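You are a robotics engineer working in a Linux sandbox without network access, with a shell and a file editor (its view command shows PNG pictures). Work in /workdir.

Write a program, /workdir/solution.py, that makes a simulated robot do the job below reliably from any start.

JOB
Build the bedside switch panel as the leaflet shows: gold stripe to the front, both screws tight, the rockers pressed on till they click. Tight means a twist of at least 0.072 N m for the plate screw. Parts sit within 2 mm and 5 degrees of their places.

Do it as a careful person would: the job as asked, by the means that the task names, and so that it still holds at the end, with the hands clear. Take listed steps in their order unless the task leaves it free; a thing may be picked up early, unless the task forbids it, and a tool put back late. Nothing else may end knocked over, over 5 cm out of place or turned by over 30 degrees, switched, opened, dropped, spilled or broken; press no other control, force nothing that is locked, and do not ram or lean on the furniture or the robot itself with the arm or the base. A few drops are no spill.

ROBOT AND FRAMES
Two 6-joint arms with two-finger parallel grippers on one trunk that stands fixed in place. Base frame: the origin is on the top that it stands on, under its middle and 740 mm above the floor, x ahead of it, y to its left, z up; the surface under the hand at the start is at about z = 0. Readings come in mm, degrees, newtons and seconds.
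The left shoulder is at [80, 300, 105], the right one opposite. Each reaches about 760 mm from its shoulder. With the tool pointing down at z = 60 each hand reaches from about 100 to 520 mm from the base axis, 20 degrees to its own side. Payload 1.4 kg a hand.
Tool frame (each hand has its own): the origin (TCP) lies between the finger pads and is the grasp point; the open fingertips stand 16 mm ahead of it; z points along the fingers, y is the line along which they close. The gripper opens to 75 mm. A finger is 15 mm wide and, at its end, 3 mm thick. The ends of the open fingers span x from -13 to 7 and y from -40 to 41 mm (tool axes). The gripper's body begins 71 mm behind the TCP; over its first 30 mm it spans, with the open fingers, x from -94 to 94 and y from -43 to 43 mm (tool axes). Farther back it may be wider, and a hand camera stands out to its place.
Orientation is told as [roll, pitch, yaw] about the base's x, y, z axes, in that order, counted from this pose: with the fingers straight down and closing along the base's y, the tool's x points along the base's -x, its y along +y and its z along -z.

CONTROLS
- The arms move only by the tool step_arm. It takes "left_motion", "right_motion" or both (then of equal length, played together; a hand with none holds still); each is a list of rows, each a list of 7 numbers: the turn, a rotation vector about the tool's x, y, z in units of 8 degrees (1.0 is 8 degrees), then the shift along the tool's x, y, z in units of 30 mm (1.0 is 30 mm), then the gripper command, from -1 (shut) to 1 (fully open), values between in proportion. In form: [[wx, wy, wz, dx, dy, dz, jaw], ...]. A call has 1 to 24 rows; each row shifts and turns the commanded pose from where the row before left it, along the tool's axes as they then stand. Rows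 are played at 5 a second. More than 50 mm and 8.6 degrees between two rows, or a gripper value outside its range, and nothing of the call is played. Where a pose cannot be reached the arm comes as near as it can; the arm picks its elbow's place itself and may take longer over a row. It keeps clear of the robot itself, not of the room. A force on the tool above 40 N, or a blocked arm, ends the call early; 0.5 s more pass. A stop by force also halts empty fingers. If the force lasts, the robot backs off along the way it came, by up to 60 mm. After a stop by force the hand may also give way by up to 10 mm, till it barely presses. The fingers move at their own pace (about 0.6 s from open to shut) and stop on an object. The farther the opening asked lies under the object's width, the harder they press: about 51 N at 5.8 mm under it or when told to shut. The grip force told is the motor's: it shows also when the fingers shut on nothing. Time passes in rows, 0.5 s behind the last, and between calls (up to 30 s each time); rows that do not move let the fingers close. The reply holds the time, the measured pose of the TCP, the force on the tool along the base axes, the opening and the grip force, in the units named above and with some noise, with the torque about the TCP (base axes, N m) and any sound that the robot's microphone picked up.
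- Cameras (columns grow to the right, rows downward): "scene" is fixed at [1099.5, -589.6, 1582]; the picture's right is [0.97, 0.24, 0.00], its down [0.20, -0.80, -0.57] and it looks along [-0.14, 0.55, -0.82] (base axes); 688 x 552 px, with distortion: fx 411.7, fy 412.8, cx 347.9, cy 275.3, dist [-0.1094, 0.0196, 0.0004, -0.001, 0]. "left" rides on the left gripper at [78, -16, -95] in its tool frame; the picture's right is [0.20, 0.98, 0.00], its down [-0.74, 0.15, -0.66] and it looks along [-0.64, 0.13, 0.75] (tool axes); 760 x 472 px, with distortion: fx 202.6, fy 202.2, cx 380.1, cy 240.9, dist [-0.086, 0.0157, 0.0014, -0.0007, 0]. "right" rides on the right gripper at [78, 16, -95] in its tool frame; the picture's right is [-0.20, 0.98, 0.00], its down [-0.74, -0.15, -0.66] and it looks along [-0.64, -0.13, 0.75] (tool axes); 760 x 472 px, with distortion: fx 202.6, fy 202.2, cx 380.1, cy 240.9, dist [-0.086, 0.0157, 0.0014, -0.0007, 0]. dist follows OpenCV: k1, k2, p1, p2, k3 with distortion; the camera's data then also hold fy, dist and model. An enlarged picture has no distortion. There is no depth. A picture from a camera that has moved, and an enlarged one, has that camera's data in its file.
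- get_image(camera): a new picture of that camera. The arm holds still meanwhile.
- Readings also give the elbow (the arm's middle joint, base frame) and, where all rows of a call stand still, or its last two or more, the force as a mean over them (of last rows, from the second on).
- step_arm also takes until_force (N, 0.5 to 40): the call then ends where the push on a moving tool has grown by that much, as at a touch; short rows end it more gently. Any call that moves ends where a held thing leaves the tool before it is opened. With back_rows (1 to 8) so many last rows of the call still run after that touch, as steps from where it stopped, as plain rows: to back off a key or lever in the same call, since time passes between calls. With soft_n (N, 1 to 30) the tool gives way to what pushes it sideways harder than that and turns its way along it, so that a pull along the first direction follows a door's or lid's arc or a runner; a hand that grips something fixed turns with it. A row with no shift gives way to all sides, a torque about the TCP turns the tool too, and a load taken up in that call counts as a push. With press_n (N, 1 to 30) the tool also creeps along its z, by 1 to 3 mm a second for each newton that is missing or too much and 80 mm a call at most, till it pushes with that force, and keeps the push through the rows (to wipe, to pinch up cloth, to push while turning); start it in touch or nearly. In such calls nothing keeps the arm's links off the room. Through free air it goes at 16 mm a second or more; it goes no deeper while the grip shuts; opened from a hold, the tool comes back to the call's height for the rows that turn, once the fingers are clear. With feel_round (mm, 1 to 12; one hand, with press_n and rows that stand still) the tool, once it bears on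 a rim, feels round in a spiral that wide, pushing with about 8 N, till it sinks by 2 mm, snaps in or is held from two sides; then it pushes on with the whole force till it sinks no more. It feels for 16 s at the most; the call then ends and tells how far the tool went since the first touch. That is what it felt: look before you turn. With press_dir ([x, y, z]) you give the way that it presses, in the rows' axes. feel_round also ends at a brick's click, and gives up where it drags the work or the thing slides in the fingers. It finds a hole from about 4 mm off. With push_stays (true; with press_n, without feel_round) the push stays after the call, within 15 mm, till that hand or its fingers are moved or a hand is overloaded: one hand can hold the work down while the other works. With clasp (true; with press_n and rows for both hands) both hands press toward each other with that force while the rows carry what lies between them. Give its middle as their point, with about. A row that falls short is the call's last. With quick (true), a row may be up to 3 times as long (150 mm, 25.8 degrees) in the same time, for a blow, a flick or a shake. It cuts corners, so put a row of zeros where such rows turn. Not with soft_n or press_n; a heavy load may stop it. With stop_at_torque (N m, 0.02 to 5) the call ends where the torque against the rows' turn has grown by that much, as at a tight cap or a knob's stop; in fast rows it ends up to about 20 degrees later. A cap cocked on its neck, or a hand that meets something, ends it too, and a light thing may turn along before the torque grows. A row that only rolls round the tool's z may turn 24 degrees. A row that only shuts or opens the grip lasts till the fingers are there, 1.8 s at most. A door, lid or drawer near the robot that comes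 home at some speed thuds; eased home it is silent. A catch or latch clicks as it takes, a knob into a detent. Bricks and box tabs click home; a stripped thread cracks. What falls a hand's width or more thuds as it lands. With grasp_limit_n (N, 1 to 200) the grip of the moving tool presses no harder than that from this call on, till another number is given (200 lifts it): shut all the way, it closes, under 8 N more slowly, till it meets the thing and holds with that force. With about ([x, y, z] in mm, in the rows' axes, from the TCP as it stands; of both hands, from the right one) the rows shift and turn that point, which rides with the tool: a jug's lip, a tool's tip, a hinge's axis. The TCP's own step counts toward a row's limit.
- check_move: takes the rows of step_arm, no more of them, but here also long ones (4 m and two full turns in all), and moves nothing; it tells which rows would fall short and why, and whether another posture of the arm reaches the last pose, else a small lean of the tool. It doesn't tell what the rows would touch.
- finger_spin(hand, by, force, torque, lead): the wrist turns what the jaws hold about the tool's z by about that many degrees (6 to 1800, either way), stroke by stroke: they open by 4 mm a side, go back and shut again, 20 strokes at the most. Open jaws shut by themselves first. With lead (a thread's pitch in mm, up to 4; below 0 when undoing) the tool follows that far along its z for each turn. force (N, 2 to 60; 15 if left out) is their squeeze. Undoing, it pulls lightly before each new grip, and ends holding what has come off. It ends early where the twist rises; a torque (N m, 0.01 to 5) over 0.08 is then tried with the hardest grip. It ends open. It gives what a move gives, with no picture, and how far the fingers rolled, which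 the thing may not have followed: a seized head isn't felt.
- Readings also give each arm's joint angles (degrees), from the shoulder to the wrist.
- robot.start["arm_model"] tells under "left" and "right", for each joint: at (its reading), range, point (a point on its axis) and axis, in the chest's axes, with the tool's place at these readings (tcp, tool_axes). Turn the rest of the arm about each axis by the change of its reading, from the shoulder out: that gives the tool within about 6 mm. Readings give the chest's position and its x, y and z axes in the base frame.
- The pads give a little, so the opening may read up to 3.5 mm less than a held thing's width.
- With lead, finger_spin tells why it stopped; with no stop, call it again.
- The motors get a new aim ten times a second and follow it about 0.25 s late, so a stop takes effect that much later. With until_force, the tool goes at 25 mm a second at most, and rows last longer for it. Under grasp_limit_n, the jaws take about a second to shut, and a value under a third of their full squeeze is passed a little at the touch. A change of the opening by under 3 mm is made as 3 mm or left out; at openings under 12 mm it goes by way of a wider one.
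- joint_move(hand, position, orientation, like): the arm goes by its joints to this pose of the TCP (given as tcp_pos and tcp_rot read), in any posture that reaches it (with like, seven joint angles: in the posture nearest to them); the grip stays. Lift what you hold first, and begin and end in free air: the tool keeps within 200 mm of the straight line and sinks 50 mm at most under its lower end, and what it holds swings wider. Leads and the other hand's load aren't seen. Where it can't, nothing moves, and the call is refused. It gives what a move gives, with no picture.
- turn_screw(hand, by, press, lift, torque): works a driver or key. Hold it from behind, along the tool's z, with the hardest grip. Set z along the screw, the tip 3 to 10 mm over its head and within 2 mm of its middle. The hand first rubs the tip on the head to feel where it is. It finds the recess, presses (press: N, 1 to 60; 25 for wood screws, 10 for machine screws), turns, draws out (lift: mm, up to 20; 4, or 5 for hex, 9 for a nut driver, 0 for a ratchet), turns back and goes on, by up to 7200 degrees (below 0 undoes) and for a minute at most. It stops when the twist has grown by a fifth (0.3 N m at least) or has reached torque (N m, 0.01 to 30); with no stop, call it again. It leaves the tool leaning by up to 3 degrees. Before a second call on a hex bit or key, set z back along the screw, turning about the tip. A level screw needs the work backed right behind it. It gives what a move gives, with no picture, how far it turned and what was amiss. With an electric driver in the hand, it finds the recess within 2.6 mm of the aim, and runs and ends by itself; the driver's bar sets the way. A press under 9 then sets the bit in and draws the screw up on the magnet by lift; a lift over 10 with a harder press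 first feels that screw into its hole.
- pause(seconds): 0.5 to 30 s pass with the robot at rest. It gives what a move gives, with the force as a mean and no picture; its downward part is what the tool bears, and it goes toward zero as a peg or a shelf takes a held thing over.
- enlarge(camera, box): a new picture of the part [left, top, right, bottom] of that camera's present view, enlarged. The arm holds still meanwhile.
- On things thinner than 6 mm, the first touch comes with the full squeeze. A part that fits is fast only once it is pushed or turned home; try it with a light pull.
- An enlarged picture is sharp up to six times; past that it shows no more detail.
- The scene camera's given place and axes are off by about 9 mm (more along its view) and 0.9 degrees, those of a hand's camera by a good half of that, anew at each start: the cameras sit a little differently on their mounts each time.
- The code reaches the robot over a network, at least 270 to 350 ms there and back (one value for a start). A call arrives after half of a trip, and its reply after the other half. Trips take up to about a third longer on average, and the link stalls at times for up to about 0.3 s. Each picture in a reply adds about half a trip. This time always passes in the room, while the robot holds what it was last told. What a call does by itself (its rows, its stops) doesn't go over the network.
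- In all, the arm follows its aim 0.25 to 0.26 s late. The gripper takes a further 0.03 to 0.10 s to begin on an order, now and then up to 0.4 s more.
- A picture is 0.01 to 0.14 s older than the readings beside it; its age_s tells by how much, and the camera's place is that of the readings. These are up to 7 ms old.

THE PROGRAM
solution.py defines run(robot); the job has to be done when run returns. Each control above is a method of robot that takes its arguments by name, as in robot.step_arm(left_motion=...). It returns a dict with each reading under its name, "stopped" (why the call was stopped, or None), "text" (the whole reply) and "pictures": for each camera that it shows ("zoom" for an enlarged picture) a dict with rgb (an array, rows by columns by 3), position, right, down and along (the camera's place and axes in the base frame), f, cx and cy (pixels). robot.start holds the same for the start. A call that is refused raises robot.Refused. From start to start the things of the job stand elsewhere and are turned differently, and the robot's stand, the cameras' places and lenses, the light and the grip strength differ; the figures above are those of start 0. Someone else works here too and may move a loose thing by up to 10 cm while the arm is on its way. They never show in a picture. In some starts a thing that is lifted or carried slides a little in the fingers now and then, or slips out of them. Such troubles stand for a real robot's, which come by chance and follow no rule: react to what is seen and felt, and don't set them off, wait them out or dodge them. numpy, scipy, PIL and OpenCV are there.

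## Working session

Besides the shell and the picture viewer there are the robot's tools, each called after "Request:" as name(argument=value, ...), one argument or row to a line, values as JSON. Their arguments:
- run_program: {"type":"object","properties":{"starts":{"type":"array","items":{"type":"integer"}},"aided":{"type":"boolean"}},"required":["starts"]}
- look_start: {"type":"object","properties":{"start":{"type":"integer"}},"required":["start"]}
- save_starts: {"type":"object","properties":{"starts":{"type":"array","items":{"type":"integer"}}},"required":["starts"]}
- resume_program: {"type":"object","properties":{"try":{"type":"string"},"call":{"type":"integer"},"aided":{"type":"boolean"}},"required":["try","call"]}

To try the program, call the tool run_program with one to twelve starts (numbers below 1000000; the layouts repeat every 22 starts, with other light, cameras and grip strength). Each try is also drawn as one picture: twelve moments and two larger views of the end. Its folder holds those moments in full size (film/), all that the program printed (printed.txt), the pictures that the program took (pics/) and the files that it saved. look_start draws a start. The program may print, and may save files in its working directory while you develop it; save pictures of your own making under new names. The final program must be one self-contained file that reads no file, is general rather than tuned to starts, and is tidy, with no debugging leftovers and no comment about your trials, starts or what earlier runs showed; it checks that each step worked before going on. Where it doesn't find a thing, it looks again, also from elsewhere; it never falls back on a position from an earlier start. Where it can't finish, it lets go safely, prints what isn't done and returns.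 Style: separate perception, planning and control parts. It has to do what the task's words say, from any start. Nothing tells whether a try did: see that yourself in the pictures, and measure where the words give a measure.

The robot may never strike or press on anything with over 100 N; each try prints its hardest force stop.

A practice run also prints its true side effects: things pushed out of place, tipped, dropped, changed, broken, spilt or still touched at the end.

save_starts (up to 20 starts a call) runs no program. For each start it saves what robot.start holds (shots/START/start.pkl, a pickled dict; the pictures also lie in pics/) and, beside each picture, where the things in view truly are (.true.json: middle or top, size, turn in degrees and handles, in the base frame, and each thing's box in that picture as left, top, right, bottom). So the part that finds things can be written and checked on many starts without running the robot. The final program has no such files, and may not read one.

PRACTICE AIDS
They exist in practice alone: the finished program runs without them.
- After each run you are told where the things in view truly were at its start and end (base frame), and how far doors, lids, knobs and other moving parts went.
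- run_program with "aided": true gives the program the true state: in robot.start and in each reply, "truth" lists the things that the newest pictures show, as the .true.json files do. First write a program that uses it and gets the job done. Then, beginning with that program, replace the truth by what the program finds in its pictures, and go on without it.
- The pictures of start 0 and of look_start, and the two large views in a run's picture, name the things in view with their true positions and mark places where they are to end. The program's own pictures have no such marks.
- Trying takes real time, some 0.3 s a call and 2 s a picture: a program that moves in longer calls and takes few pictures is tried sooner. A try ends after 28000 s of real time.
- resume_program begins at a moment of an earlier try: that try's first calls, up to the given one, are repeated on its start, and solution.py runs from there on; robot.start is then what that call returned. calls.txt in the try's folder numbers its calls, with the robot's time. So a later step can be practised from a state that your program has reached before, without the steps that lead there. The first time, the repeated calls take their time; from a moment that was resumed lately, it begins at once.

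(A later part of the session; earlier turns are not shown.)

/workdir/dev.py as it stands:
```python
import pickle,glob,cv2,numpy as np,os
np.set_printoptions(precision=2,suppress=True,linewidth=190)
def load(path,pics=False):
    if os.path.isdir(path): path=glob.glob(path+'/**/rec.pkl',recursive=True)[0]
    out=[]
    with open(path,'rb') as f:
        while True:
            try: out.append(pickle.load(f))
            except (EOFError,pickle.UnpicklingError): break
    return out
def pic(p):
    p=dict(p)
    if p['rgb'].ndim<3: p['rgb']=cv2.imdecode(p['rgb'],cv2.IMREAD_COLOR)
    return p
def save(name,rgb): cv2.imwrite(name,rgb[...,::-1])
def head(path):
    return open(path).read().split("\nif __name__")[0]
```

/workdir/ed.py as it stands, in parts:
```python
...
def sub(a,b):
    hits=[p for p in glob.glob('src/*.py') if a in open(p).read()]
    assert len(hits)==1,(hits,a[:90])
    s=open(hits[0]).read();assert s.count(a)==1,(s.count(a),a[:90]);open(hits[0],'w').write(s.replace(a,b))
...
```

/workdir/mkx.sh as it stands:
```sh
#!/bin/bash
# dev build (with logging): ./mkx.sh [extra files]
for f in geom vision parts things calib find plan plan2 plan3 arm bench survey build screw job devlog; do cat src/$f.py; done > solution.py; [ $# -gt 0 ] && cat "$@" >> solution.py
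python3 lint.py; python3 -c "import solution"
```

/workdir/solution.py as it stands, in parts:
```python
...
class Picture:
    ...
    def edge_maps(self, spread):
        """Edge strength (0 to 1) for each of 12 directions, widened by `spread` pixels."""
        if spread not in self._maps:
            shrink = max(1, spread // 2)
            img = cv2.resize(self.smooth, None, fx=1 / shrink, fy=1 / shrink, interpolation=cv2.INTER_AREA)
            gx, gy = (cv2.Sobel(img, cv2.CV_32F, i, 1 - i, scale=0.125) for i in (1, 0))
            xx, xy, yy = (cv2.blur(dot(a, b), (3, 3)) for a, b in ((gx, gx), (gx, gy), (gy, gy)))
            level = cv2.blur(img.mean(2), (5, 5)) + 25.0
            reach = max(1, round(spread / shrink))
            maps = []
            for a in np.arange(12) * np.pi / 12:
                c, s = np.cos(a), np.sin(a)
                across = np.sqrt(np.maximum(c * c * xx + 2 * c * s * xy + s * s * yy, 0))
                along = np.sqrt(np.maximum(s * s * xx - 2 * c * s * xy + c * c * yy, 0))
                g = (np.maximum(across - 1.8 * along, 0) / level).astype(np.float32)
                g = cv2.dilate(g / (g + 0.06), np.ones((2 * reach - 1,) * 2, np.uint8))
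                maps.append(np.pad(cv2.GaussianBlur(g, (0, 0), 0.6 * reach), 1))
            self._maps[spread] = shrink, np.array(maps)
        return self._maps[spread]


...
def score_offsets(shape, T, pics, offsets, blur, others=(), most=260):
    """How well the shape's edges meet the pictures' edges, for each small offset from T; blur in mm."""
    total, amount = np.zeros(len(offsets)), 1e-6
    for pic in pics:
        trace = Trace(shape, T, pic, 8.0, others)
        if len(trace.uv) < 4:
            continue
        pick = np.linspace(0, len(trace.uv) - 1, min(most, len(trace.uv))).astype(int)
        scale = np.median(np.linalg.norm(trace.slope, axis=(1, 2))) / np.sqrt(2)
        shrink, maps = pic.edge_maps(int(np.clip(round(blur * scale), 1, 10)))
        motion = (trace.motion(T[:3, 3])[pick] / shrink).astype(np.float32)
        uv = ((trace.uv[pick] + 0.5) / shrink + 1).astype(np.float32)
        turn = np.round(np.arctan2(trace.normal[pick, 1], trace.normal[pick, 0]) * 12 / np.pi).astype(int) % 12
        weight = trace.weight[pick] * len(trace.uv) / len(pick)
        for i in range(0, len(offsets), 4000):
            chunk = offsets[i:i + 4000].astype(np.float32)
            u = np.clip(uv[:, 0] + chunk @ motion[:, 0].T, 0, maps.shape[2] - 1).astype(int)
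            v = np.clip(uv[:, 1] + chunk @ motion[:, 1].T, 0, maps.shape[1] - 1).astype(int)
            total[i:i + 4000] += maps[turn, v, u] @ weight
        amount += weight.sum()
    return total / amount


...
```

```bash
cd /workdir && cat src/build.py src/job.py; cat tmp/mem.py
```

```text
# ======================================================================================
# Control: taking the parts up and fitting them
# ======================================================================================


class Builder(Surveyor):
    """Fits every part but the screws."""

    NUDGES, PRESSES = (4, 8), (7, 11, 15, 18, 21, 24, 27, 30, 34, 38, 43, 48)

    def __init__(self, robot):
        super().__init__(robot)
        self.failed = []

    @staticmethod
    def close_up(arm, kind, *points):
        return arm.look(None if kind in (GRID, COVER) else np.vstack(points))

    def sight(self, arm, thing):
        """Where a loose thing lies as the arm's camera sees it from here."""
        kind = thing.kind
        for shift in (5, 12):
            shot = self.close_up(arm, kind, apply(thing.pose, kind.corners_out(shift + 2, shift + 2, 2)))
            fit = spot(arm.calibration, shot, kind.shape, thing.pose, shift, shift)
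            self.robot.note('sight', kind=kind.name, guess=thing.pose, fit=fit.pose, support=fit.support, amount=fit.amount, camera=shot.camera, tool=arm.tool, width=arm.width) #dev
            if fit.support > 0.28 + shift / 200 and fit.amount > 25:
                break
        else:
            raise Trouble(f"the {kind.name} is not where it was")
        seen = inv(shot.camera) @ fit.pose
        if thing.pose[2, 3] in (0, TRAY_FLOOR, BATTENS):
            arm.survey.add(object(), thing.pose[2, 3], shot, fit)
            arm.survey.adjust()
        T = arm.aim(shot).camera @ seen
        thing.pose = level_pose(T, thing.pose[2, 3])
        return level_pose(T, T[2, 3])

    def in_hand(self, arm, thing, held, shot, shift, margin):
        """The held thing's pose in the tool's frame; a new fit has to beat the known one by `margin`."""
        shape, tool = thing.kind.shape, shot.camera @ inv(arm.calibration.lens)
        best = refine(shape, tool @ held, shot.pictures, PINNED)
        for reach, lead in ((shift, margin), (7, 0.08)):
            fit = spot_held(shot, shape, tool, held, reach)
            best = fit if fit.support > best.support + lead and fit.amount > 20 else best
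            if best.support > 0.5:
                break
        self.robot.note('held', kind=thing.kind.name, guess=tool @ held, fit=best.pose, support=best.support, amount=best.amount, camera=shot.camera, tool=tool, width=arm.width) #dev
        if best.support < 0.27 or not arm.holding:
            raise Trouble(f"the {thing.kind.name} is not in the hand")
        held = inv(tool) @ best.pose
        arm.carry(thing.kind, held)
        return held

    def pick(self, arm, thing, grip):
        """Take a thing up and return its pose in the tool's frame."""
        kind, rise = thing.kind, 0.0
        self.use(arm).opening = Handling(self.scene, arm, thing).opening(grip, thing.pose) or min(grip.width + 7, 75)
        arm.travel(arm.over(thing.pose @ grip.pose, 30), self.scene.obstacles())
        for attempt in range(3):
            T = self.sight(arm, thing)
            arm.land(shifted(T @ grip.pose, rise * Z), arm.over(T @ grip.pose, 12), TIP, (2.0, 1.0))
            opening = arm.opening
            arm.fingers(0)
            if abs(arm.width - grip.width + 1.5) < 3.5:
                break
            self.robot.note('misgrip', width=arm.width, wanted=grip.width) #dev
            rise += 1.5 * (arm.width > grip.width)
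            arm.release(max(opening, arm.width + 6))
        else:
            raise Trouble(f"the {kind.name} was not gripped")
        held = grip.squared(inv(arm.tool) @ T)
        arm.take(thing)
        arm.glide(arm.over(arm.tool, 35), 12)
        return self.in_hand(arm, thing, held, self.close_up(arm, kind, apply(arm.tool @ held, kind.corners_out(5, 5, 3))), 3.0, -1)

    def set_down(self, arm, thing, held, T):
        arm.travel(arm.over(T @ inv(held), 25), self.scene.obstacles(thing))
        held = self.in_hand(arm, thing, held, arm.look(apply(arm.tool @ held, thing.kind.corners_out(5, 5, 3))), 1.0, 0.05)
        arm.glide(shifted(T @ inv(held), -1.5 * Z), 8)
        thing.pose = level_pose(arm.tool @ held, T[2, 3])
        arm.release(arm.width + 13)

    def empty_hand(self, arm):
        """Put what the hand holds back where it was taken from, or lower it where it is, and lift the fingers clear."""
        if arm.holding:
            thing, origin, _ = arm.taken
            self.scene.give = Scene.GIVES[-1]
            obstacles = self.scene.obstacles(thing)
            try:
                arm.glide(arm.over(arm.tool, 25))
                arm.travel(arm.over(origin, 25), obstacles)
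                arm.glide(origin, 8)
            except Trouble:
                for _ in range(5):
                    arm.glide(shifted(arm.tool, -max(arm.clearance(arm.tool, obstacles, arm.width), 0) * Z))
        arm.release(max(arm.width + 10, 16))

    def aim_at(self, arm, thing, held, seat, box, shift):
        """From over the seat: the box's pose as the camera sees it, and the thing's pose in the hand."""
        kind = thing.kind
        mouth = kind.corners_out(14, 10, 0) * (1, 1, 0) + kind.entry * Z
        shot = self.close_up(arm, kind, apply(box @ seat, mouth), apply(arm.tool @ held, kind.corners))
        held = self.in_hand(arm, thing, held, shot, 1.0, 0.05)
        shape = Shape().add(self.scene.assembly_shape(), inv(seat))
        fit = spot(arm.calibration, shot, shape, box @ seat, shift, 1.0, [(kind.shape, arm.tool @ held)])
        self.robot.note('seat', kind=kind.name, guess=box @ seat, fit=fit.pose, support=fit.support, amount=fit.amount, camera=shot.camera, tool=arm.tool, width=arm.width, held=held, seat=seat, inside=[(t.kind.name, t.seat) for t in self.scene.things if t.seat is not None]) #dev
        if fit.support < 0.34 or np.hypot(*(fit.pose - box @ seat)[:2, 3]) > 7.5:
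            raise Trouble("the box is not where it was")
        return fit.pose @ inv(seat), held

    def insert(self, arm, placing, held):
        """Lower a held thing into its seat, one corner first; returns the box's pose as the arm sees it."""
        thing, kind, seat, box = placing.thing, placing.thing.kind, placing.seat, self.scene.box

        def over(height, side=np.zeros(3)):
            return shifted(box @ seat @ kind.dipped(side @ seat[:3, :3]) @ inv(held), height * Z)

        def offset():
            return apply(inv(box), (arm.tool @ held)[:3, 3]) - seat[:3, 3]

        first = np.array([-1.0, 1.0, 0]) * (kind.plug is not None)
        arm.travel(arm.over(over(kind.entry, first), 18), self.scene.obstacles(thing))
        box, held = self.aim_at(arm, thing, held, seat, box, 6)
        for attempt in range(8):
            side = first * (1, (-1) ** (attempt // 2), 0)
            arm.land(over(kind.entry + 4, side), arm.over(over(kind.entry + 4, side), 10), held[:3, 3], (1.5, 2.0))
            box, held = self.aim_at(arm, thing, held, seat, box, 1.5)
            short, point, snaps = Handling(self.scene, arm, thing).short(seat @ inv(held), arm.width), held[:3, 3], arm.snaps
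            log = [offset()] #dev
            arm.glide(over(kind.entry - 2, side), 4)
            log.append(offset()) #dev
            if side.any():
                arm.bear([-2 * Z, -3 * Z, -Z], point)
                for strength in (1, 1.7, 2.4):
                    way = strength * box[:3, :3] @ (side * ((-1.6, -2.0, 0) if kind.hollow else (2.5, 3.2, 0)))
                    arm.bear([0.6 * way - 2 * Z, way - 2 * Z, way - 2 * Z, way - 4 * Z, 0.6 * way - 4 * Z, 0.2 * way - 3 * Z], point)
                    if not kind.hollow or offset() @ side < 1 or offset()[2] < 2.6:
                        break
                    log.append(offset()) #dev
            log.append(offset()) #dev
            arm.glide(over(short - 1), 3, (-2 * Z, point))
            log.append(offset()) #dev
            if offset()[2] > short + 1.5:
                arm.bear([-4 * Z, -6 * Z, -6 * Z, -3 * Z], point)
            arm.bear([-Z, 0 * Z], point)
            log.append(offset()) #dev
            limit = 2.9 if kind is ROCKER else max(short + 2.5, kind.entry - min(4.5, 0.6 * kind.entry))
            if kind is ROCKER and offset()[2] < limit:
                self.press(arm, point, self.PRESSES, snaps)
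                log.append(offset()) #dev
            self.robot.note('insert', kind=kind.name, log=np.array(log), short=short) #dev
            if offset()[2] < limit + 5 * (arm.snaps > snaps):
                return box
        raise Trouble(f"the {kind.name} does not go in")

    def press(self, arm, point, forces, snaps):
        """Press down with a point of the tool, harder and harder, till more snaps than these have been heard."""
        borne = 0
        for force in forces:
            if arm.snaps > snaps:
                break
            borne = force * arm.bear([(1.5 - force) * Z] + [-force * Z] * 3, point)
            if not borne:
                break
        self.robot.note('press', force=borne, snapped=arm.snaps > snaps, read=arm.force) #dev
        if borne:
            arm.bear([-borne * share * Z for share in (0.6, 0.3, 0.1, 0)], point)

    def poke(self, arm, placing, T, snaps):
        """Press on the middle of a thing that stands at T, with shut fingers."""
        kind, R = placing.thing.kind, (T @ placing.grip.pose)[:3, :3]
        heights = SHUT_FINGERS @ R[2]
        point = SHUT_FINGERS[heights < heights.min() + 0.5].mean(0)
        touch = pose(apply(T, kind.high[2] * Z) - R @ point, R)
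        arm.glide(arm.over(touch, 14))
        arm.fingers(0)
        arm.land(shifted(touch, 3 * Z), arm.over(touch, 12), point, (1.5, 1.5))
        arm.glide(shifted(touch, -2 * Z), 3)
        self.press(arm, point, self.PRESSES if kind is ROCKER else self.NUDGES, snaps)
        arm.glide(arm.over(touch, 20))
        arm.fingers(placing.grip.width + 8)
        arm.glide(arm.over(T @ placing.grip.pose, 30))

    def inspect(self, arm, thing, seat):
        """A fitted thing's pose in its seat's frame, and the seat's pose as the arm sees it."""
        kind, rest = thing.kind, Shape().add(self.scene.assembly_shape(thing), inv(thing.seat))
        for attempt in range(3):
            if attempt == 1 and kind not in (GRID, COVER):
                self.see_box(arm, 20, 8)
                seat = self.scene.box @ thing.seat
            region = apply(seat, kind.corners_out(14, 10, 2))
            if attempt:
                self.face(arm, region, (150, 190, 240), skip=10 * (attempt - 1))
            shot = self.close_up(arm, kind, region)
            fit, frame = spot_seated(arm.calibration, shot, kind.shape, rest, seat)
            self.robot.note('check', kind=kind.name, guess=frame, fit=frame @ fit.pose, support=fit.support, amount=fit.amount, camera=shot.camera, tool=arm.tool, width=arm.width) #dev
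            if fit.support > 0.36 - 0.04 * attempt and fit.amount > 20:
                self.scene.box = level_pose(frame @ inv(thing.seat), 0)
                return fit.pose, frame
        self.scene.things.remove(thing)
        raise Trouble(f"the {kind.name} is not to be seen in its place")

    def settled(self, arm, placing, seat, snaps):
        """Whether a thing that was let go is home, if need be after a press; if not, it counts as loose again."""
        thing = placing.thing
        for attempt in range(3):
            seen, seat = self.inspect(arm, thing, seat)
            if arm.snaps > snaps if thing.kind is ROCKER else seen[2, 3] < 1.8 + 0.3 * attempt:
                return True
            if thing.kind in (GRID, COVER) or attempt == 2:
                break
            self.poke(arm, placing, seat @ seen, snaps)
        thing.pose, thing.seat = level_pose(seat @ seen, (seat @ seen)[2, 3]), None
        return False

    def fetch(self, arm, kind, seat):
        """Choose a thing of this kind and take it up as its seat needs; returns the placing and the thing's pose in the hand."""
        for thing in self.scene.loose(kind):
            if not thing.front_known:
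                thing.pose, thing.front_known = self.turned_right(arm, kind, thing.pose), True
        placing = best_placing(self.scene, arm, kind, seat, self.failed)
        if placing is None:
            raise Trouble(f"no {kind.name} is found within reach")
        self.robot.note('choice', kind=kind.name, cost=placing.cost, grip=(placing.grip.turn, placing.grip.lean, placing.grip.centre, placing.short), first=placing.first and (placing.first.turn, placing.first.lean), staging=placing.staging, give=self.scene.give) #dev
        if placing.first:
            self.set_down(arm, placing.thing, self.pick(arm, placing.thing, placing.first), placing.staging)
        return placing, self.pick(arm, placing.thing, placing.grip)

    def fit_part(self, arm, kind, seat):
        placing, held = self.fetch(arm, kind, seat)
        self.failed.append(placing.grip)
        for attempt in range(3):
            if attempt:
                held = self.pick(arm, placing.thing, placing.grip)
            snaps = arm.snaps
            box = self.insert(arm, placing, held)
            placing.thing.seat = placing.seat
            arm.release(placing.grip.width + (4 if placing.short else 8))
            if self.settled(arm, placing, box @ placing.seat, snaps):
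                self.failed.clear()
                return
        raise Trouble(f"the {kind.name} does not go home")


# ======================================================================================
# The job
# ======================================================================================

# Stations for the box: its yaw and its gaps to two of the yard's fences, each with the play allowed.
BESIDE_RIGHT = (0, 5), {1: (7, 6), 2: (14, 10)}
BESIDE_LEFT = (0, 5), {0: (12, 9), 2: (20, 14)}
CROSSWISE = (90, 5), {2: (26, 12), 1: (30, 15)}
NEAR_LEFT = (-2, 6.5), {0: (15, 12), 2: (32, 22)}

# The leaflet's steps: the kind of part, which of its seats, the arm and the station.
STEPS = [(TERMINAL, 0, "right", BESIDE_RIGHT), (GRID, 0, "right", BESIDE_RIGHT),
         *((SWITCH, slot, "left", BESIDE_LEFT) for slot in range(5)),
         (JACK, 0, "left", BESIDE_LEFT), (SOCKET, 0, "left", BESIDE_LEFT), (COVER, 0, "right", CROSSWISE),
         (SCREW, 1, "left", CROSSWISE), (SCREW, 0, "left", NEAR_LEFT),
         *((ROCKER, slot, "left", NEAR_LEFT) for slot in range(4, -1, -1))]


class Job(Finisher):
    """Takes the steps in their order, and looks at the table afresh where one fails."""

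    ATTEMPTS, PATIENCE = 6, 6000  # for each step; seconds after which a failed step is not tried again
    ELBOW_ROOM = {"right": 24, "left": -18}  # the y at which the leaflet is out of that arm's way

    def __init__(self, robot):
        super().__init__(robot)
        self.todo, self.station, self.worker = list(STEPS), None, None

    def attempt(self, kind, seat, arm, station, again):
        for side in self.arms:
            if side.leant or side is arm and (again or not self.complete(arm, [kind])):
                self.look_round(side)
        if again or station is not self.station:
            self.see_box(arm if again else self.active, 10, 4)
        in_the_way = (self.leaflets[arm.side][1, 3] - self.ELBOW_ROOM[arm.side]) * arm.kinematics.sign > 11
        if in_the_way and (arm is not self.worker or again == 2):
            if self.station not in (None, station) and not self.scene.holds(COVER):
                self.drag(Station(self.yard, *station))
            self.slide_leaflet(arm, self.ELBOW_ROOM[arm.side])
        self.move_box(station, 2.2 if station is self.station and not again else max(1 - 0.15 * again, 0.6))
        self.station, self.worker = station, arm
        if self.active is not arm:
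            self.see_box(self.use(arm), 10, 4)
        if kind is SCREW:
            self.fit_screw(arm, seat)
        else:
            self.fit_part(arm, kind, seat)

    def take_step(self, kind, index, side, station):
        for again in range(self.ATTEMPTS):
            try:
                self.attempt(kind, kind.seats[index], getattr(self, side), station, again)
                print(f"{kind.name[:2]}{self.robot.n}", end=" ") #dev
                return
            except (*MISHAPS, self.robot.Refused) as trouble:
                where(trouble) #dev
                print(self.robot.n, end=" ") #dev
                print(f"{kind.name}: {trouble}")
                self.empty_hand(self.active)
            if self.active.time > self.PATIENCE:
                break
        raise Trouble(f"the {kind.name} could not be fitted")

    def work(self):
        self.get_bearings()
        while self.todo:
            self.take_step(*self.todo[0])
            self.todo.pop(0)

    def put_leaflet_back(self):
        for attempt in range(3):
            if self.homes and np.linalg.norm((self.leaflets["left"] - self.homes["left"])[:2, 3]) > 24:
                self.slide_leaflet(self.left, self.homes["left"][1, 3])

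    def stand_back(self):
        if self.active is not None:
            self.empty_hand(self.active)
            self.park(self.active)


def run(robot):
    robot = Rec(robot) #dev
    job = Job(robot)
    for part in (job.work, job.put_leaflet_back, job.stand_back):
        try:
            part()
        except (*MISHAPS, robot.Refused) as trouble:
            where(trouble) #dev
            print(f"Stopped: {trouble}.")
    left = [f"{kind.name} {index + 1}" if len(kind.seats) > 1 else kind.name for kind, index, _, _ in job.todo]
    print(f"Not done: {', '.join(left)}." if left else "The panel is built.")
import sys,tracemalloc,functools
src=open('tmp/replay.py').read().replace("r=R();","""
def wrapf(name,f):
    def g(*a,**k):
        c0=tracemalloc.get_traced_memory()[0];tracemalloc.reset_peak();r=f(*a,**k);c,p=tracemalloc.get_traced_memory()
        if p-c0>25e6: print('   ',name,'at',c0>>20,'peak +',(p-c0)>>20,'kept +',(c-c0)>>20,'rss',resource.getrusage(0).ru_maxrss//1024)
        return r
    return g
for nm in ('scan','locate'): globals()[nm]=wrapf(nm,globals()[nm])
Yard.plan=wrapf('plan',Yard.plan);Pushes.__init__=wrapf('pushes',Pushes.__init__)
tracemalloc.start()
r=R();""")
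exec(src)
```

```bash
cd /workdir && grep -n "edge_maps\|_maps" src/*.py; cat src/find.py; cat src/survey.py
```

```text
src/find.py:50:        shrink, maps = pic.edge_maps(max(2, round(0.75 * blur)))
src/vision.py:22:        self._maps = {}
src/vision.py:59:    def edge_maps(self, spread):
src/vision.py:61:        if spread not in self._maps:
src/vision.py:76:            self._maps[spread] = shrink, np.array(maps)
src/vision.py:77:        return self._maps[spread]
src/vision.py:311:        shrink, maps = pic.edge_maps(int(np.clip(round(blur * scale), 1, 10)))


# ======================================================================================
# Perception: finding the things on the table
# ======================================================================================

# For each kind: a hue (red and blue against green, as logarithms) and the x's, y's and z at which it shows.
RED, BLUE, WHITE, ORANGE, GREEN, WOOD = (0.55, -0.17), (-0.28, 0.3), (0.02, -0.09), (0.46, -0.52), (-0.28, -0.38), (0.3, -0.42)
PAINT = {SWITCH: (RED, (0,), (-3, 0, 3), 30.5), JACK: (BLUE, both(5), both(15), MODULE_TOP),
         SOCKET: (WHITE, both(5), both(12), MODULE_TOP), ROCKER: (WHITE, both(4), (-12, 0, 12), 11),
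         TERMINAL: (ORANGE, (-15, -5, 5, 15), both(5), 20), GRID: (GREEN, (-110, -50, 50, 110), both(25), 5),
         COVER: (WHITE, (-110, -50, 50, 110), both(31), 8), BLOCK: (WOOD, (-8, 0, 8), both(4), BLOCK_TOP),
         DRIVER: (RED, (-8, 0, 8), (-8, 0, 8), 100)}


def off_hue(colours, hue):
    colours = colours + 4
    return np.linalg.norm(np.clip(np.log(colours[..., ::2] / colours[..., 1:2]), -0.55, 0.55) - hue, axis=-1)


def off_colour(kind, T, pics):
    """How far the hue of a thing at T lies from that of its kind."""
    hue, xs, ys, z = PAINT[kind]
    points = apply(T, [(x, y, z) for x in xs for y in ys])
    colours = [pic.read(pic.project(points)) for pic in pics if pic.clear(points).all()]
    return off_hue(np.median(np.vstack(colours), 0), hue) if colours else 1.0


def upper_edges(shape, spacing):
    """Points, directions (radians) and weights along the level edges of a shape that show from above."""
    e = shape.edges[(shape.edges[:, 8] > 0.9) & (shape.edges[:, 2] == shape.edges[:, 5])]
    way = e[:, 3:6] - e[:, 0:3]
    length = np.linalg.norm(way, axis=1)
    count = np.ceil(length / spacing).astype(int)
    index = np.repeat(np.arange(len(e)), count)
    fraction = np.concatenate([(np.arange(n) + 0.5) / n for n in count])
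    points = e[index, 0:3] + fraction[:, None] * way[index]
    shown = ~shape.hides(points + 0.3 * Z, 1e4 * Z)
    weights = (e[:, 13] * length / count)[index][shown]
    return points[shown], np.arctan2(way[:, 1], way[:, 0])[index][shown], weights / weights.sum()


def evidence(pics, points, blur, hue):
    """At an array of points, as a mean over the pictures: edge strength along 12 level directions, then a hue's presence."""
    total, amount = np.full((13, *points.shape[:2]), 0.005), 0.05
    for pic in pics:
        uv = pic.project(points)
        dx, dy = pic.project(points + X) - uv, pic.project(points + Y) - uv
        weight = pic.open_view(points) * np.minimum(np.abs(dx[..., 0] * dy[..., 1] - dx[..., 1] * dy[..., 0]), 1)
        shrink, maps = pic.edge_maps(max(2, round(0.75 * blur)))
        u, v = (np.clip((uv[..., i] + 0.5) / shrink + 1, 0, maps.shape[2 - i] - 1).astype(int) for i in (0, 1))
        for k, a in enumerate(np.arange(12) * np.pi / 12):
            along = np.cos(a) * dx + np.sin(a) * dy
            total[k] += weight * maps[np.round(np.arctan2(along[..., 0], -along[..., 1]) * 12 / np.pi).astype(int) % 12, v, u]
        total[12] += weight * np.exp(-(off_hue(pic.read(uv), hue) / 0.3) ** 2)
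        amount = amount + weight
    return (total / amount).astype(np.float32)


def scan(shape, pics, area, level, blur, count, paint=(WHITE, (), (), 0)):
    """The flat poses within an area (x and y ranges) at which a shape's upper edges and paint best meet the pictures."""
    points, directions, weights = upper_edges(shape, 3 * blur)
    painted = np.array([(x, y, paint[3]) for x in paint[1] for y in paint[2]]).reshape(-1, 3)
    points, weights = np.vstack([points, painted]), np.r_[weights, np.full(len(painted), 0.3) / max(len(painted), 1)]
    radius = np.linalg.norm(points[:, :2], axis=1).max()
    rim = int(radius / blur) + 2
    xs, ys = (np.arange(min(span) - rim * blur, max(span) + rim * blur, blur) for span in area)
    cells = np.stack(np.meshgrid(xs, ys, 0.0, indexing="ij"), -1)[:, :, 0]
    heights = np.round(points[:, 2] / blur) * blur
    plans = {h: evidence(pics, cells + (level + h) * Z, blur, paint[0]) for h in set(heights)}
    size, yaws = np.array(cells.shape[:2]) - 2 * rim, np.arange(-90, 90, np.degrees(1.1 * blur / radius))
    scores = np.zeros((len(yaws), *size), np.float32)
    for score, yaw in zip(scores, yaws):
        places = np.round((points @ rot("z", yaw).T)[:, :2] / blur).astype(int) + rim
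        layers = np.r_[np.round((directions + np.radians(yaw)) * 12 / np.pi) % 12, [12] * len(painted)].astype(int)
        for (i, j), layer, h, weight in zip(places, layers, heights, weights):
            score += weight * plans[h][layer, i:i + size[0], j:j + size[1]]
    best = scores.max(0)
    peaks = np.argwhere(best == ndimage.maximum_filter(best, 5))
    peaks = peaks[np.argsort(-best[tuple(peaks.T)])[:count]]
    return [flat_pose(xs[i + rim], ys[j + rim], level, yaws[scores[:, i, j].argmax()]) for i, j in peaks]


def overlap(a, b):
    """Whether two things stand in one another's place."""
    return any((np.abs(apply(inv(one.pose), other.pose[:3, 3])[:2]) < one.kind.high[:2] + other.kind.high[:2].min() - 4).all()
               for one, other in ((a, b), (b, a)))


def search(kind, count, pics, area, scene, known):
    """Up to `count` loose things of a kind in an area, clear of the known ones; their front may be either side."""
    rise, blur = (BATTENS / TRAY_FLOOR, 4) if kind in (GRID, COVER) else (1, 2)
    offsets, fits = lattice(x=(blur + 1, 1.5), y=(blur + 1, 1.5), yaw=(12 / blur, 6 / blur)), []
    for T in scan(kind.shape, pics, area, rise * TRAY_FLOOR, blur, 3 * count + 3, PAINT[kind]):
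        T[2, 3] = rise * scene.level_at(T[:3, 3])
        taken = scene.behind_leaflet(T[:3, 3]) or any(overlap(Thing(kind, T), other) for other in known)
        if not taken and off_colour(kind, T, pics) < 0.35:
            fit = locate(kind.shape, T, pics, offsets, 1.5, [4, 4, 1, 0.2, 0.2, 6], tries=1)
            merit = fit.support - 1.5 * max(off_colour(kind, fit.pose, pics) - 0.15, 0)
            MERITS.append((kind, merit, fit, off_colour(kind, fit.pose, pics))) #dev
            if merit > 0.36 and fit.amount > 10:
                fits.append((merit, Thing(kind, flat_pose(*fit.pose[:2, 3], T[2, 3], yaw_of(fit.pose)))))
    found = []
    for _, thing in sorted(fits, key=lambda item: -item[0]):
        if len(found) < count and not any(overlap(thing, other) for other in found):
            found.append(thing)
    return found


def facing(shape, T, pics):
    """Above 0 if the pictures show a lopsided shape turned as at T, below 0 if they show it turned half round."""
    marks, doubt = shape.lopsided(), [1, 1, 1, 0.2, 0.2, 0.5]
    one, other = (support_at(marks, refine(shape, T @ pose(R=rot("z", turn)), pics, doubt).pose, pics) for turn in (0, 180))
    return one - other
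MERITS = [] #dev


# ======================================================================================
# Control: getting to know the arms and the table
# ======================================================================================


class Surveyor(Bench):
    """Calibrates each arm on what it sees, and keeps the list of the things that lie about."""

    POSTURES = np.array([(40, 13, 91, 66, 120, -108), (-5, 18, 70, 78, 79, -14), (-4, 26, 68, 58, 60, 106), (-30, 17, 81, 76, 71, 97)], float)
    STOCK = {"left": {SWITCH: 5, JACK: 1, SOCKET: 1, DRIVER: 1, BLOCK: 1, ROCKER: 5}, "right": {GRID: 1, COVER: 1, TERMINAL: 1}}
    TELLS = {BOX: ((100, 134), both(30), (40, 47)), GRID: ((60, 128), both(30), (5,)),
             COVER: (both(30), both(52), (8,)), JACK: (both(14), both(20), (MODULE_TOP,))}

    def __init__(self, robot):
        super().__init__(robot)
        self.dice, self.homes = np.random.default_rng(0), {}
        self.unknown = Obstacles().add(np.eye(4), (330, 700), both(600), (0, 140))
        self.unknown.add(flat_pose(318, 0, 0, 90) @ LEANING, both(245), (0, 305), (-25, 0))

    def tour(self, arm, obstacles, elsewhere):
        """Wide pictures of the arm's half of the table, from the usual postures or from others near them."""
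        shots = []
        for q in self.POSTURES:
            others = (q + self.dice.uniform(-1, 1, 6) * (6, 4, 4, 4, 9, 6) for _ in range(50 * elsewhere))
            poses = (T for T in map(arm.calibration.tool, others) if arm.clearance(T, obstacles, 75) > 8)
            arm.travel(next(poses, arm.calibration.tool(q)), obstacles)
            shots.append(arm.look(None))
        return shots

    def get_bearings(self):
        """Calibrate both arms and find everything."""
        for arm in self.arms:
            arm.resume()
            arm.glide(pose(np.r_[arm.tool[:2, 3] + (20, 0), 190], rot("y", -15) @ DOWN), 30)
            for attempt in range(4):
                shots = self.tour(arm, self.unknown, attempt > 0)
                if self.calibrate(arm, shots):
                    break
            else:
                raise Trouble(f"the {arm.side} camera does not show the box, its tray and the leaflet")
            arm.travel(arm.calibration.tool(self.REST - (0, 5, 0, 0, 0, 0)), self.unknown)
        self.yard, self.homes = Yard(self.scene, self.arms), dict(self.leaflets)
        self.see_box(self.right, 10, 4)
        self.scene.box = self.turned_right(self.right, BOX, self.scene.box)

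    def calibrate(self, arm, shots):
        """Start an arm's calibration afresh from its fingers, the box and the things on its tray; False if one is not seen."""
        arm.calibration = calibration = Calibration(arm.kinematics, arm.calibration.mount)
        arm.survey = survey = Survey(calibration)
        pics = [shot.pictures[0] for shot in shots]
        for pic in pics:
            pic.pose, pic.hidden_by = calibration.lens, []
        fit = locate(hand_shape(arm.width), np.eye(4), pics, lattice(x=(9, 3), y=(9, 1.5), z=(9, 3)), 1.5, [5, 5, 5, 0.7, 0.7, 0.7])
        survey.add_fingers(calibration.lens, fit)
        survey.adjust()
        over_yard = arm.aim(shots[2])
        offsets = lattice(x=(9, 3), y=(9, 3), z=(16, 4), roll=(3, 3), pitch=(3, 3), yaw=(3, 1.5))
        fit = max((locate(BOX.shape, T, over_yard.pictures, offsets, 2.5, [20] * 3 + [5] * 3)
                   for T in scan(BOX.shape, over_yard.pictures, self.YARD, 0, 5, 3)), key=lambda fit: fit.support)
        self.robot.note('find', what='box', fit=fit.pose, support=fit.support) #dev
        if fit.support < 0.5:
            return False
        survey.add("box", 0.0, over_yard, fit)
        survey.adjust()
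        tray = scan(TRAY, self.aimed(arm, shots), ((400, 560), arm.kinematics.sign * np.array([200, 440])), 0, 5, 1)[0]
        tray = flat_pose(*tray[:3, 3], 90 + wrap(yaw_of(tray), 90))
        if self.learn(arm, shots[::-1], "tray", TRAY, tray, 6) < 2:
            return False
        self.scene.trays[arm.side] = survey.places["tray"]
        if not self.find_leaflet(arm, shots, flat_pose(305, 0, 0, 90)):
            return False
        for thing in self.stock(arm, shots):
            if thing.kind is not DRIVER:
                self.learn(arm, shots, object(), thing.kind.shape, thing.pose, 3)
        survey.forget("tray")
        survey.adjust()
        self.scene.box = level_pose(survey.places["box"], 0)
        self.take_in(arm, shots)
        return self.find_leaflet(arm, shots, self.scene.leaflet)

    @staticmethod
    def aimed(arm, shots):
        return [arm.aim(shot).pictures[0] for shot in shots]

    def learn(self, arm, shots, key, shape, T, shift):
        """Adjust the calibration to a thing near T in each shot that shows it well; returns how many did."""
        count = 0
        for shot in shots:
            if arm.aim(shot).pictures[0].open_view(apply(T, shape.corners)).mean() > 0.45:
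                fit = spot(arm.calibration, shot, shape, arm.survey.places.get(key, T), shift, 2)
                if fit.support > 0.5:
                    arm.survey.add(key, T[2, 3], shot, fit)
                    arm.survey.adjust(1)
                    count += 1
        return count

    def find_leaflet(self, arm, shots, guess):
        offsets = lattice(x=(24, 4), y=(60, 4), yaw=(6, 1.5))
        fit = locate(LEAFLET, guess, self.aimed(arm, shots), offsets, 3, [50, 50, 0.3, 0.1, 0.1, 5])
        self.robot.note('find', what='leaflet', fit=fit.pose, support=fit.support) #dev
        if fit.support > 0.45:
            self.scene.leaflet = self.leaflets[arm.side] = level_pose(fit.pose, 0)
        return fit.support > 0.45

    def wanted(self, arm):
        """How many things of each kind should lie loose on the arm's side."""
        return {kind: count - len(self.scene.holds(kind)) for kind, count in self.STOCK[arm.side].items()}

    def stock(self, arm, shots):
        """The loose things on the arm's side that these shots show."""
        pics, found = self.aimed(arm, shots), []
        known = [] if self.scene.box is None else [Thing(BOX, self.scene.box)]
        for kind, count in self.wanted(arm).items():
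            if count:
                found += search(kind, count, pics, ((210, 665), arm.kinematics.sign * np.array([40, 570])), self.scene, known + found)
        return found

    def take_in(self, arm, shots):
        """Note where the arm's tray and the loose things on its side now are."""
        scene, found = self.scene, self.stock(arm, shots)
        fit = locate(TRAY, scene.trays[arm.side], self.aimed(arm, shots), lattice(x=(16, 2), y=(16, 2), yaw=(6, 1)), 2,
                     [15, 15, 0.3, 0.1, 0.1, 5], [(thing.kind.shape, thing.pose) for thing in found])
        self.robot.note('find', what='tray', fit=fit.pose, support=fit.support) #dev
        if fit.support > 0.4:
            scene.trays[arm.side] = level_pose(fit.pose, 0)
        scene.renew(self.STOCK[arm.side], found)
        self.robot.note('stock', side=arm.side, things=[(t.kind.name, t.pose) for t in found]) #dev

    def complete(self, arm, kinds):
        """Whether all the loose things of these kinds have been found."""
        wanted = self.wanted(arm)
        return all(len(self.scene.loose(kind)) >= wanted[kind] for kind in kinds if kind in wanted)

    def look_round(self, arm):
        """Find the things on the arm's side anew, from more places while one is missing."""
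        shots = []
        for attempt in range(3):
            shots += self.tour(self.use(arm), self.scene.obstacles(), attempt > 0)
            self.take_in(arm, shots)
            if self.complete(arm, self.STOCK[arm.side]):
                break
        self.find_leaflet(arm, shots, self.leaflets[arm.side])
        arm.leant = False

    def slide_leaflet(self, arm, y):
        """Pinch the leaflet's side edge and slide it along its foot till its middle is at about this y."""
        scene, opening = self.scene, 40
        self.use(arm).opening, scene.give = opening, Scene.GIVES[0]
        home, edge = self.homes[arm.side], edge_grip(arm.kinematics.sign)
        grip = scene.leaflet @ edge
        shift = (home @ pose((y - home[1, 3]) * X) @ edge - grip)[:3, 3]
        arm.travel(grip @ pose(-30 * Z), scene.obstacles())
        arm.glide(grip, 12)
        arm.fingers(0)
        start = arm.tool
        if 1.5 < arm.width < 9:
            arm.shove([shifted(start, t * shift) for t in np.linspace(0, 1, 7)], [unit(shift)] * 7, 1.3, 3.5, True)
            felt = np.linalg.norm(arm.strain) / np.linalg.norm(arm.bias(unit(shift), TIP)) #dev
            arm.glide(arm.tool)
            self.robot.note('slide', width=arm.width, felt=felt, shift=shift, made=twist(inv(start) @ arm.tool), before=scene.leaflet) #dev
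        made, before = (arm.tool - start)[:3, 3] * (1, 1, 0), dict(self.leaflets)
        self.leaflets[arm.side] = shifted(scene.leaflet, made)
        arm.fingers(opening)
        arm.glide(shifted(grip, made) @ pose(-30 * Z), 12)
        self.look_round(arm)
        self.leaflets = {side: scene.leaflet @ inv(before[arm.side]) @ T for side, T in before.items()}
        self.yard = Yard(scene, self.arms)

    def turned_right(self, arm, kind, T):
        """T, or T turned half round, as close pictures of the telling end of a thing show it to be."""
        region, lead = np.array(list(itertools.product(*self.TELLS[kind])), float), 0.0
        region = min((region, region * (-1, 1, 1)), key=lambda end: np.linalg.norm(apply(T, end).mean(0) - arm.kinematics.base))
        for attempt in range(4):
            self.face(self.use(arm), apply(T, region), (170, 220, 280), skip=10 * attempt)
            shot = arm.look(apply(T, region + np.sign(region - region.mean(0)) * (8, 8, 0)))
            fit = spot(arm.calibration, shot, kind.shape, T, 5, 3)
            if fit.support > 0.4:
                lead += facing(kind.shape, fit.pose, shot.pictures)
            self.robot.note('facing', kind=kind.name, lead=lead, support=fit.support) #dev
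            if abs(lead) > 0.2:
                return T @ pose(R=rot("z", 0 if lead > 0 else 180))
        raise Trouble(f"the front of the {kind.name} can't be told from its back")
```

```bash
cd /workdir && cat tmp/replay.py ed.py; ls runs | tail -15
```

```text
"""replay recorded replies through solution.py: replay.py RUN [solution]"""
import sys,resource,time,faulthandler
faulthandler.enable()
from dev import *
L=[x for x in load('runs/'+sys.argv[1]) if not x[1].startswith('note:')]
src=open(sys.argv[2] if len(sys.argv)>2 else 'runs/'+sys.argv[1]+'/solution.py').read()
exec(compile(src,'sol','exec'))
def un(d):
    d=dict(d)
    if d.get('pictures'): d['pictures']={c:pic(p) for c,p in d['pictures'].items()}
    return d
class End(BaseException): pass
class R:
    class Refused(Exception): pass
    def __init__(s): s.start=un(L[0][3]);s.n=0;s.t=time.process_time()
    def note(s,*a,**k): pass
    def __getattr__(s,name):
        def call(**kw):
            s.n+=1;t=time.process_time()
            if t-s.t>2: print(s.n,name,f'{t-s.t:.1f}s',resource.getrusage(0).ru_maxrss//1024,'MB',flush=True)
            if s.n>=len(L) or L[s.n][1]!=name or s.n>int(os.environ.get('UPTO',9999)): raise End(s.n)
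            s._last=un(L[s.n][3]);s.t=time.process_time();return s._last
        return call
r=R();print('base',resource.getrusage(0).ru_maxrss//1024,'MB')
job=Job(r)
try: job.work()
except End as e: print('end',e,resource.getrusage(0).ru_maxrss//1024,'MB')
import glob
def sub(a,b):
    hits=[p for p in glob.glob('src/*.py') if a in open(p).read()]
    assert len(hits)==1,(hits,a[:90])
    s=open(hits[0]).read();assert s.count(a)==1,(s.count(a),a[:90]);open(hits[0],'w').write(s.replace(a,b))
def cut(a,b,new=''):
    """replace from the start of a up to (not including) b"""
    hits=[p for p in glob.glob('src/*.py') if a in open(p).read()]
    assert len(hits)==1,(hits,a[:90])
    s=open(hits[0]).read();i=s.index(a);j=s.index(b,i+1) if b else len(s);open(hits[0],'w').write(s[:i]+new+s[j:])
035_start55
035_start61
035_start63
036_start72
036_start73
036_start74
036_start77
036_start78
036_start79
036_start80
036_start81
036_start82
036_start84
036_start86
036_start87
```

```bash
cd /workdir && cat > tmp/e1.py <<'EOF'
from ed import *
sub('''        """Edge strength (0 to 1) for each of 12 directions, widened by `spread` pixels."""''','''        """Edge strength (0 to 255) for each of 12 directions, widened by `spread` pixels."""''')
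sub('''                maps.append(np.pad(cv2.GaussianBlur(g, (0, 0), 0.6 * reach), 1))''','''                maps.append(np.pad(cv2.convertScaleAbs(cv2.GaussianBlur(g, (0, 0), 0.6 * reach), alpha=255), 1))''')
sub('''        weight = trace.weight[pick] * len(trace.uv) / len(pick)
        for i in range(0, len(offsets), 4000):
            chunk = offsets[i:i + 4000].astype(np.float32)''','''        weight = trace.weight[pick] * len(trace.uv) / len(pick)
        for i in range(0, len(offsets), 1000):
            chunk = offsets[i:i + 1000].astype(np.float32)''')
sub('''            total[i:i + 4000] += maps[turn, v, u] @ weight''','''            total[i:i + 1000] += maps[turn, v, u] @ weight / 255''')
sub('''            total[k] += weight * maps[np.round(np.arctan2(along[..., 0], -along[..., 1]) * 12 / np.pi).astype(int) % 12, v, u]''',
'''            layer = np.round(np.arctan2(along[..., 0], -along[..., 1]) * 12 / np.pi).astype(int) % 12
            total[k] += weight * maps[layer, v, u] / 255''')
EOF
./py tmp/e1.py && ./mkx.sh && (UPTO=60 timeout 550 ./py tmp/replay.py 036_start72 solution.py 2>&1 | tail -20)
```

```text
used once: ['__getattr__', '_os', 'checkpoint', 'persistent_id', 'persistent_load', 'restore']
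base 167 MB
13 step_arm 10.0s 314 MB
26 step_arm 6.7s 314 MB
27 joint_move 8.8s 314 MB
52 step_arm 13.0s 314 MB
end 61 314 MB
```

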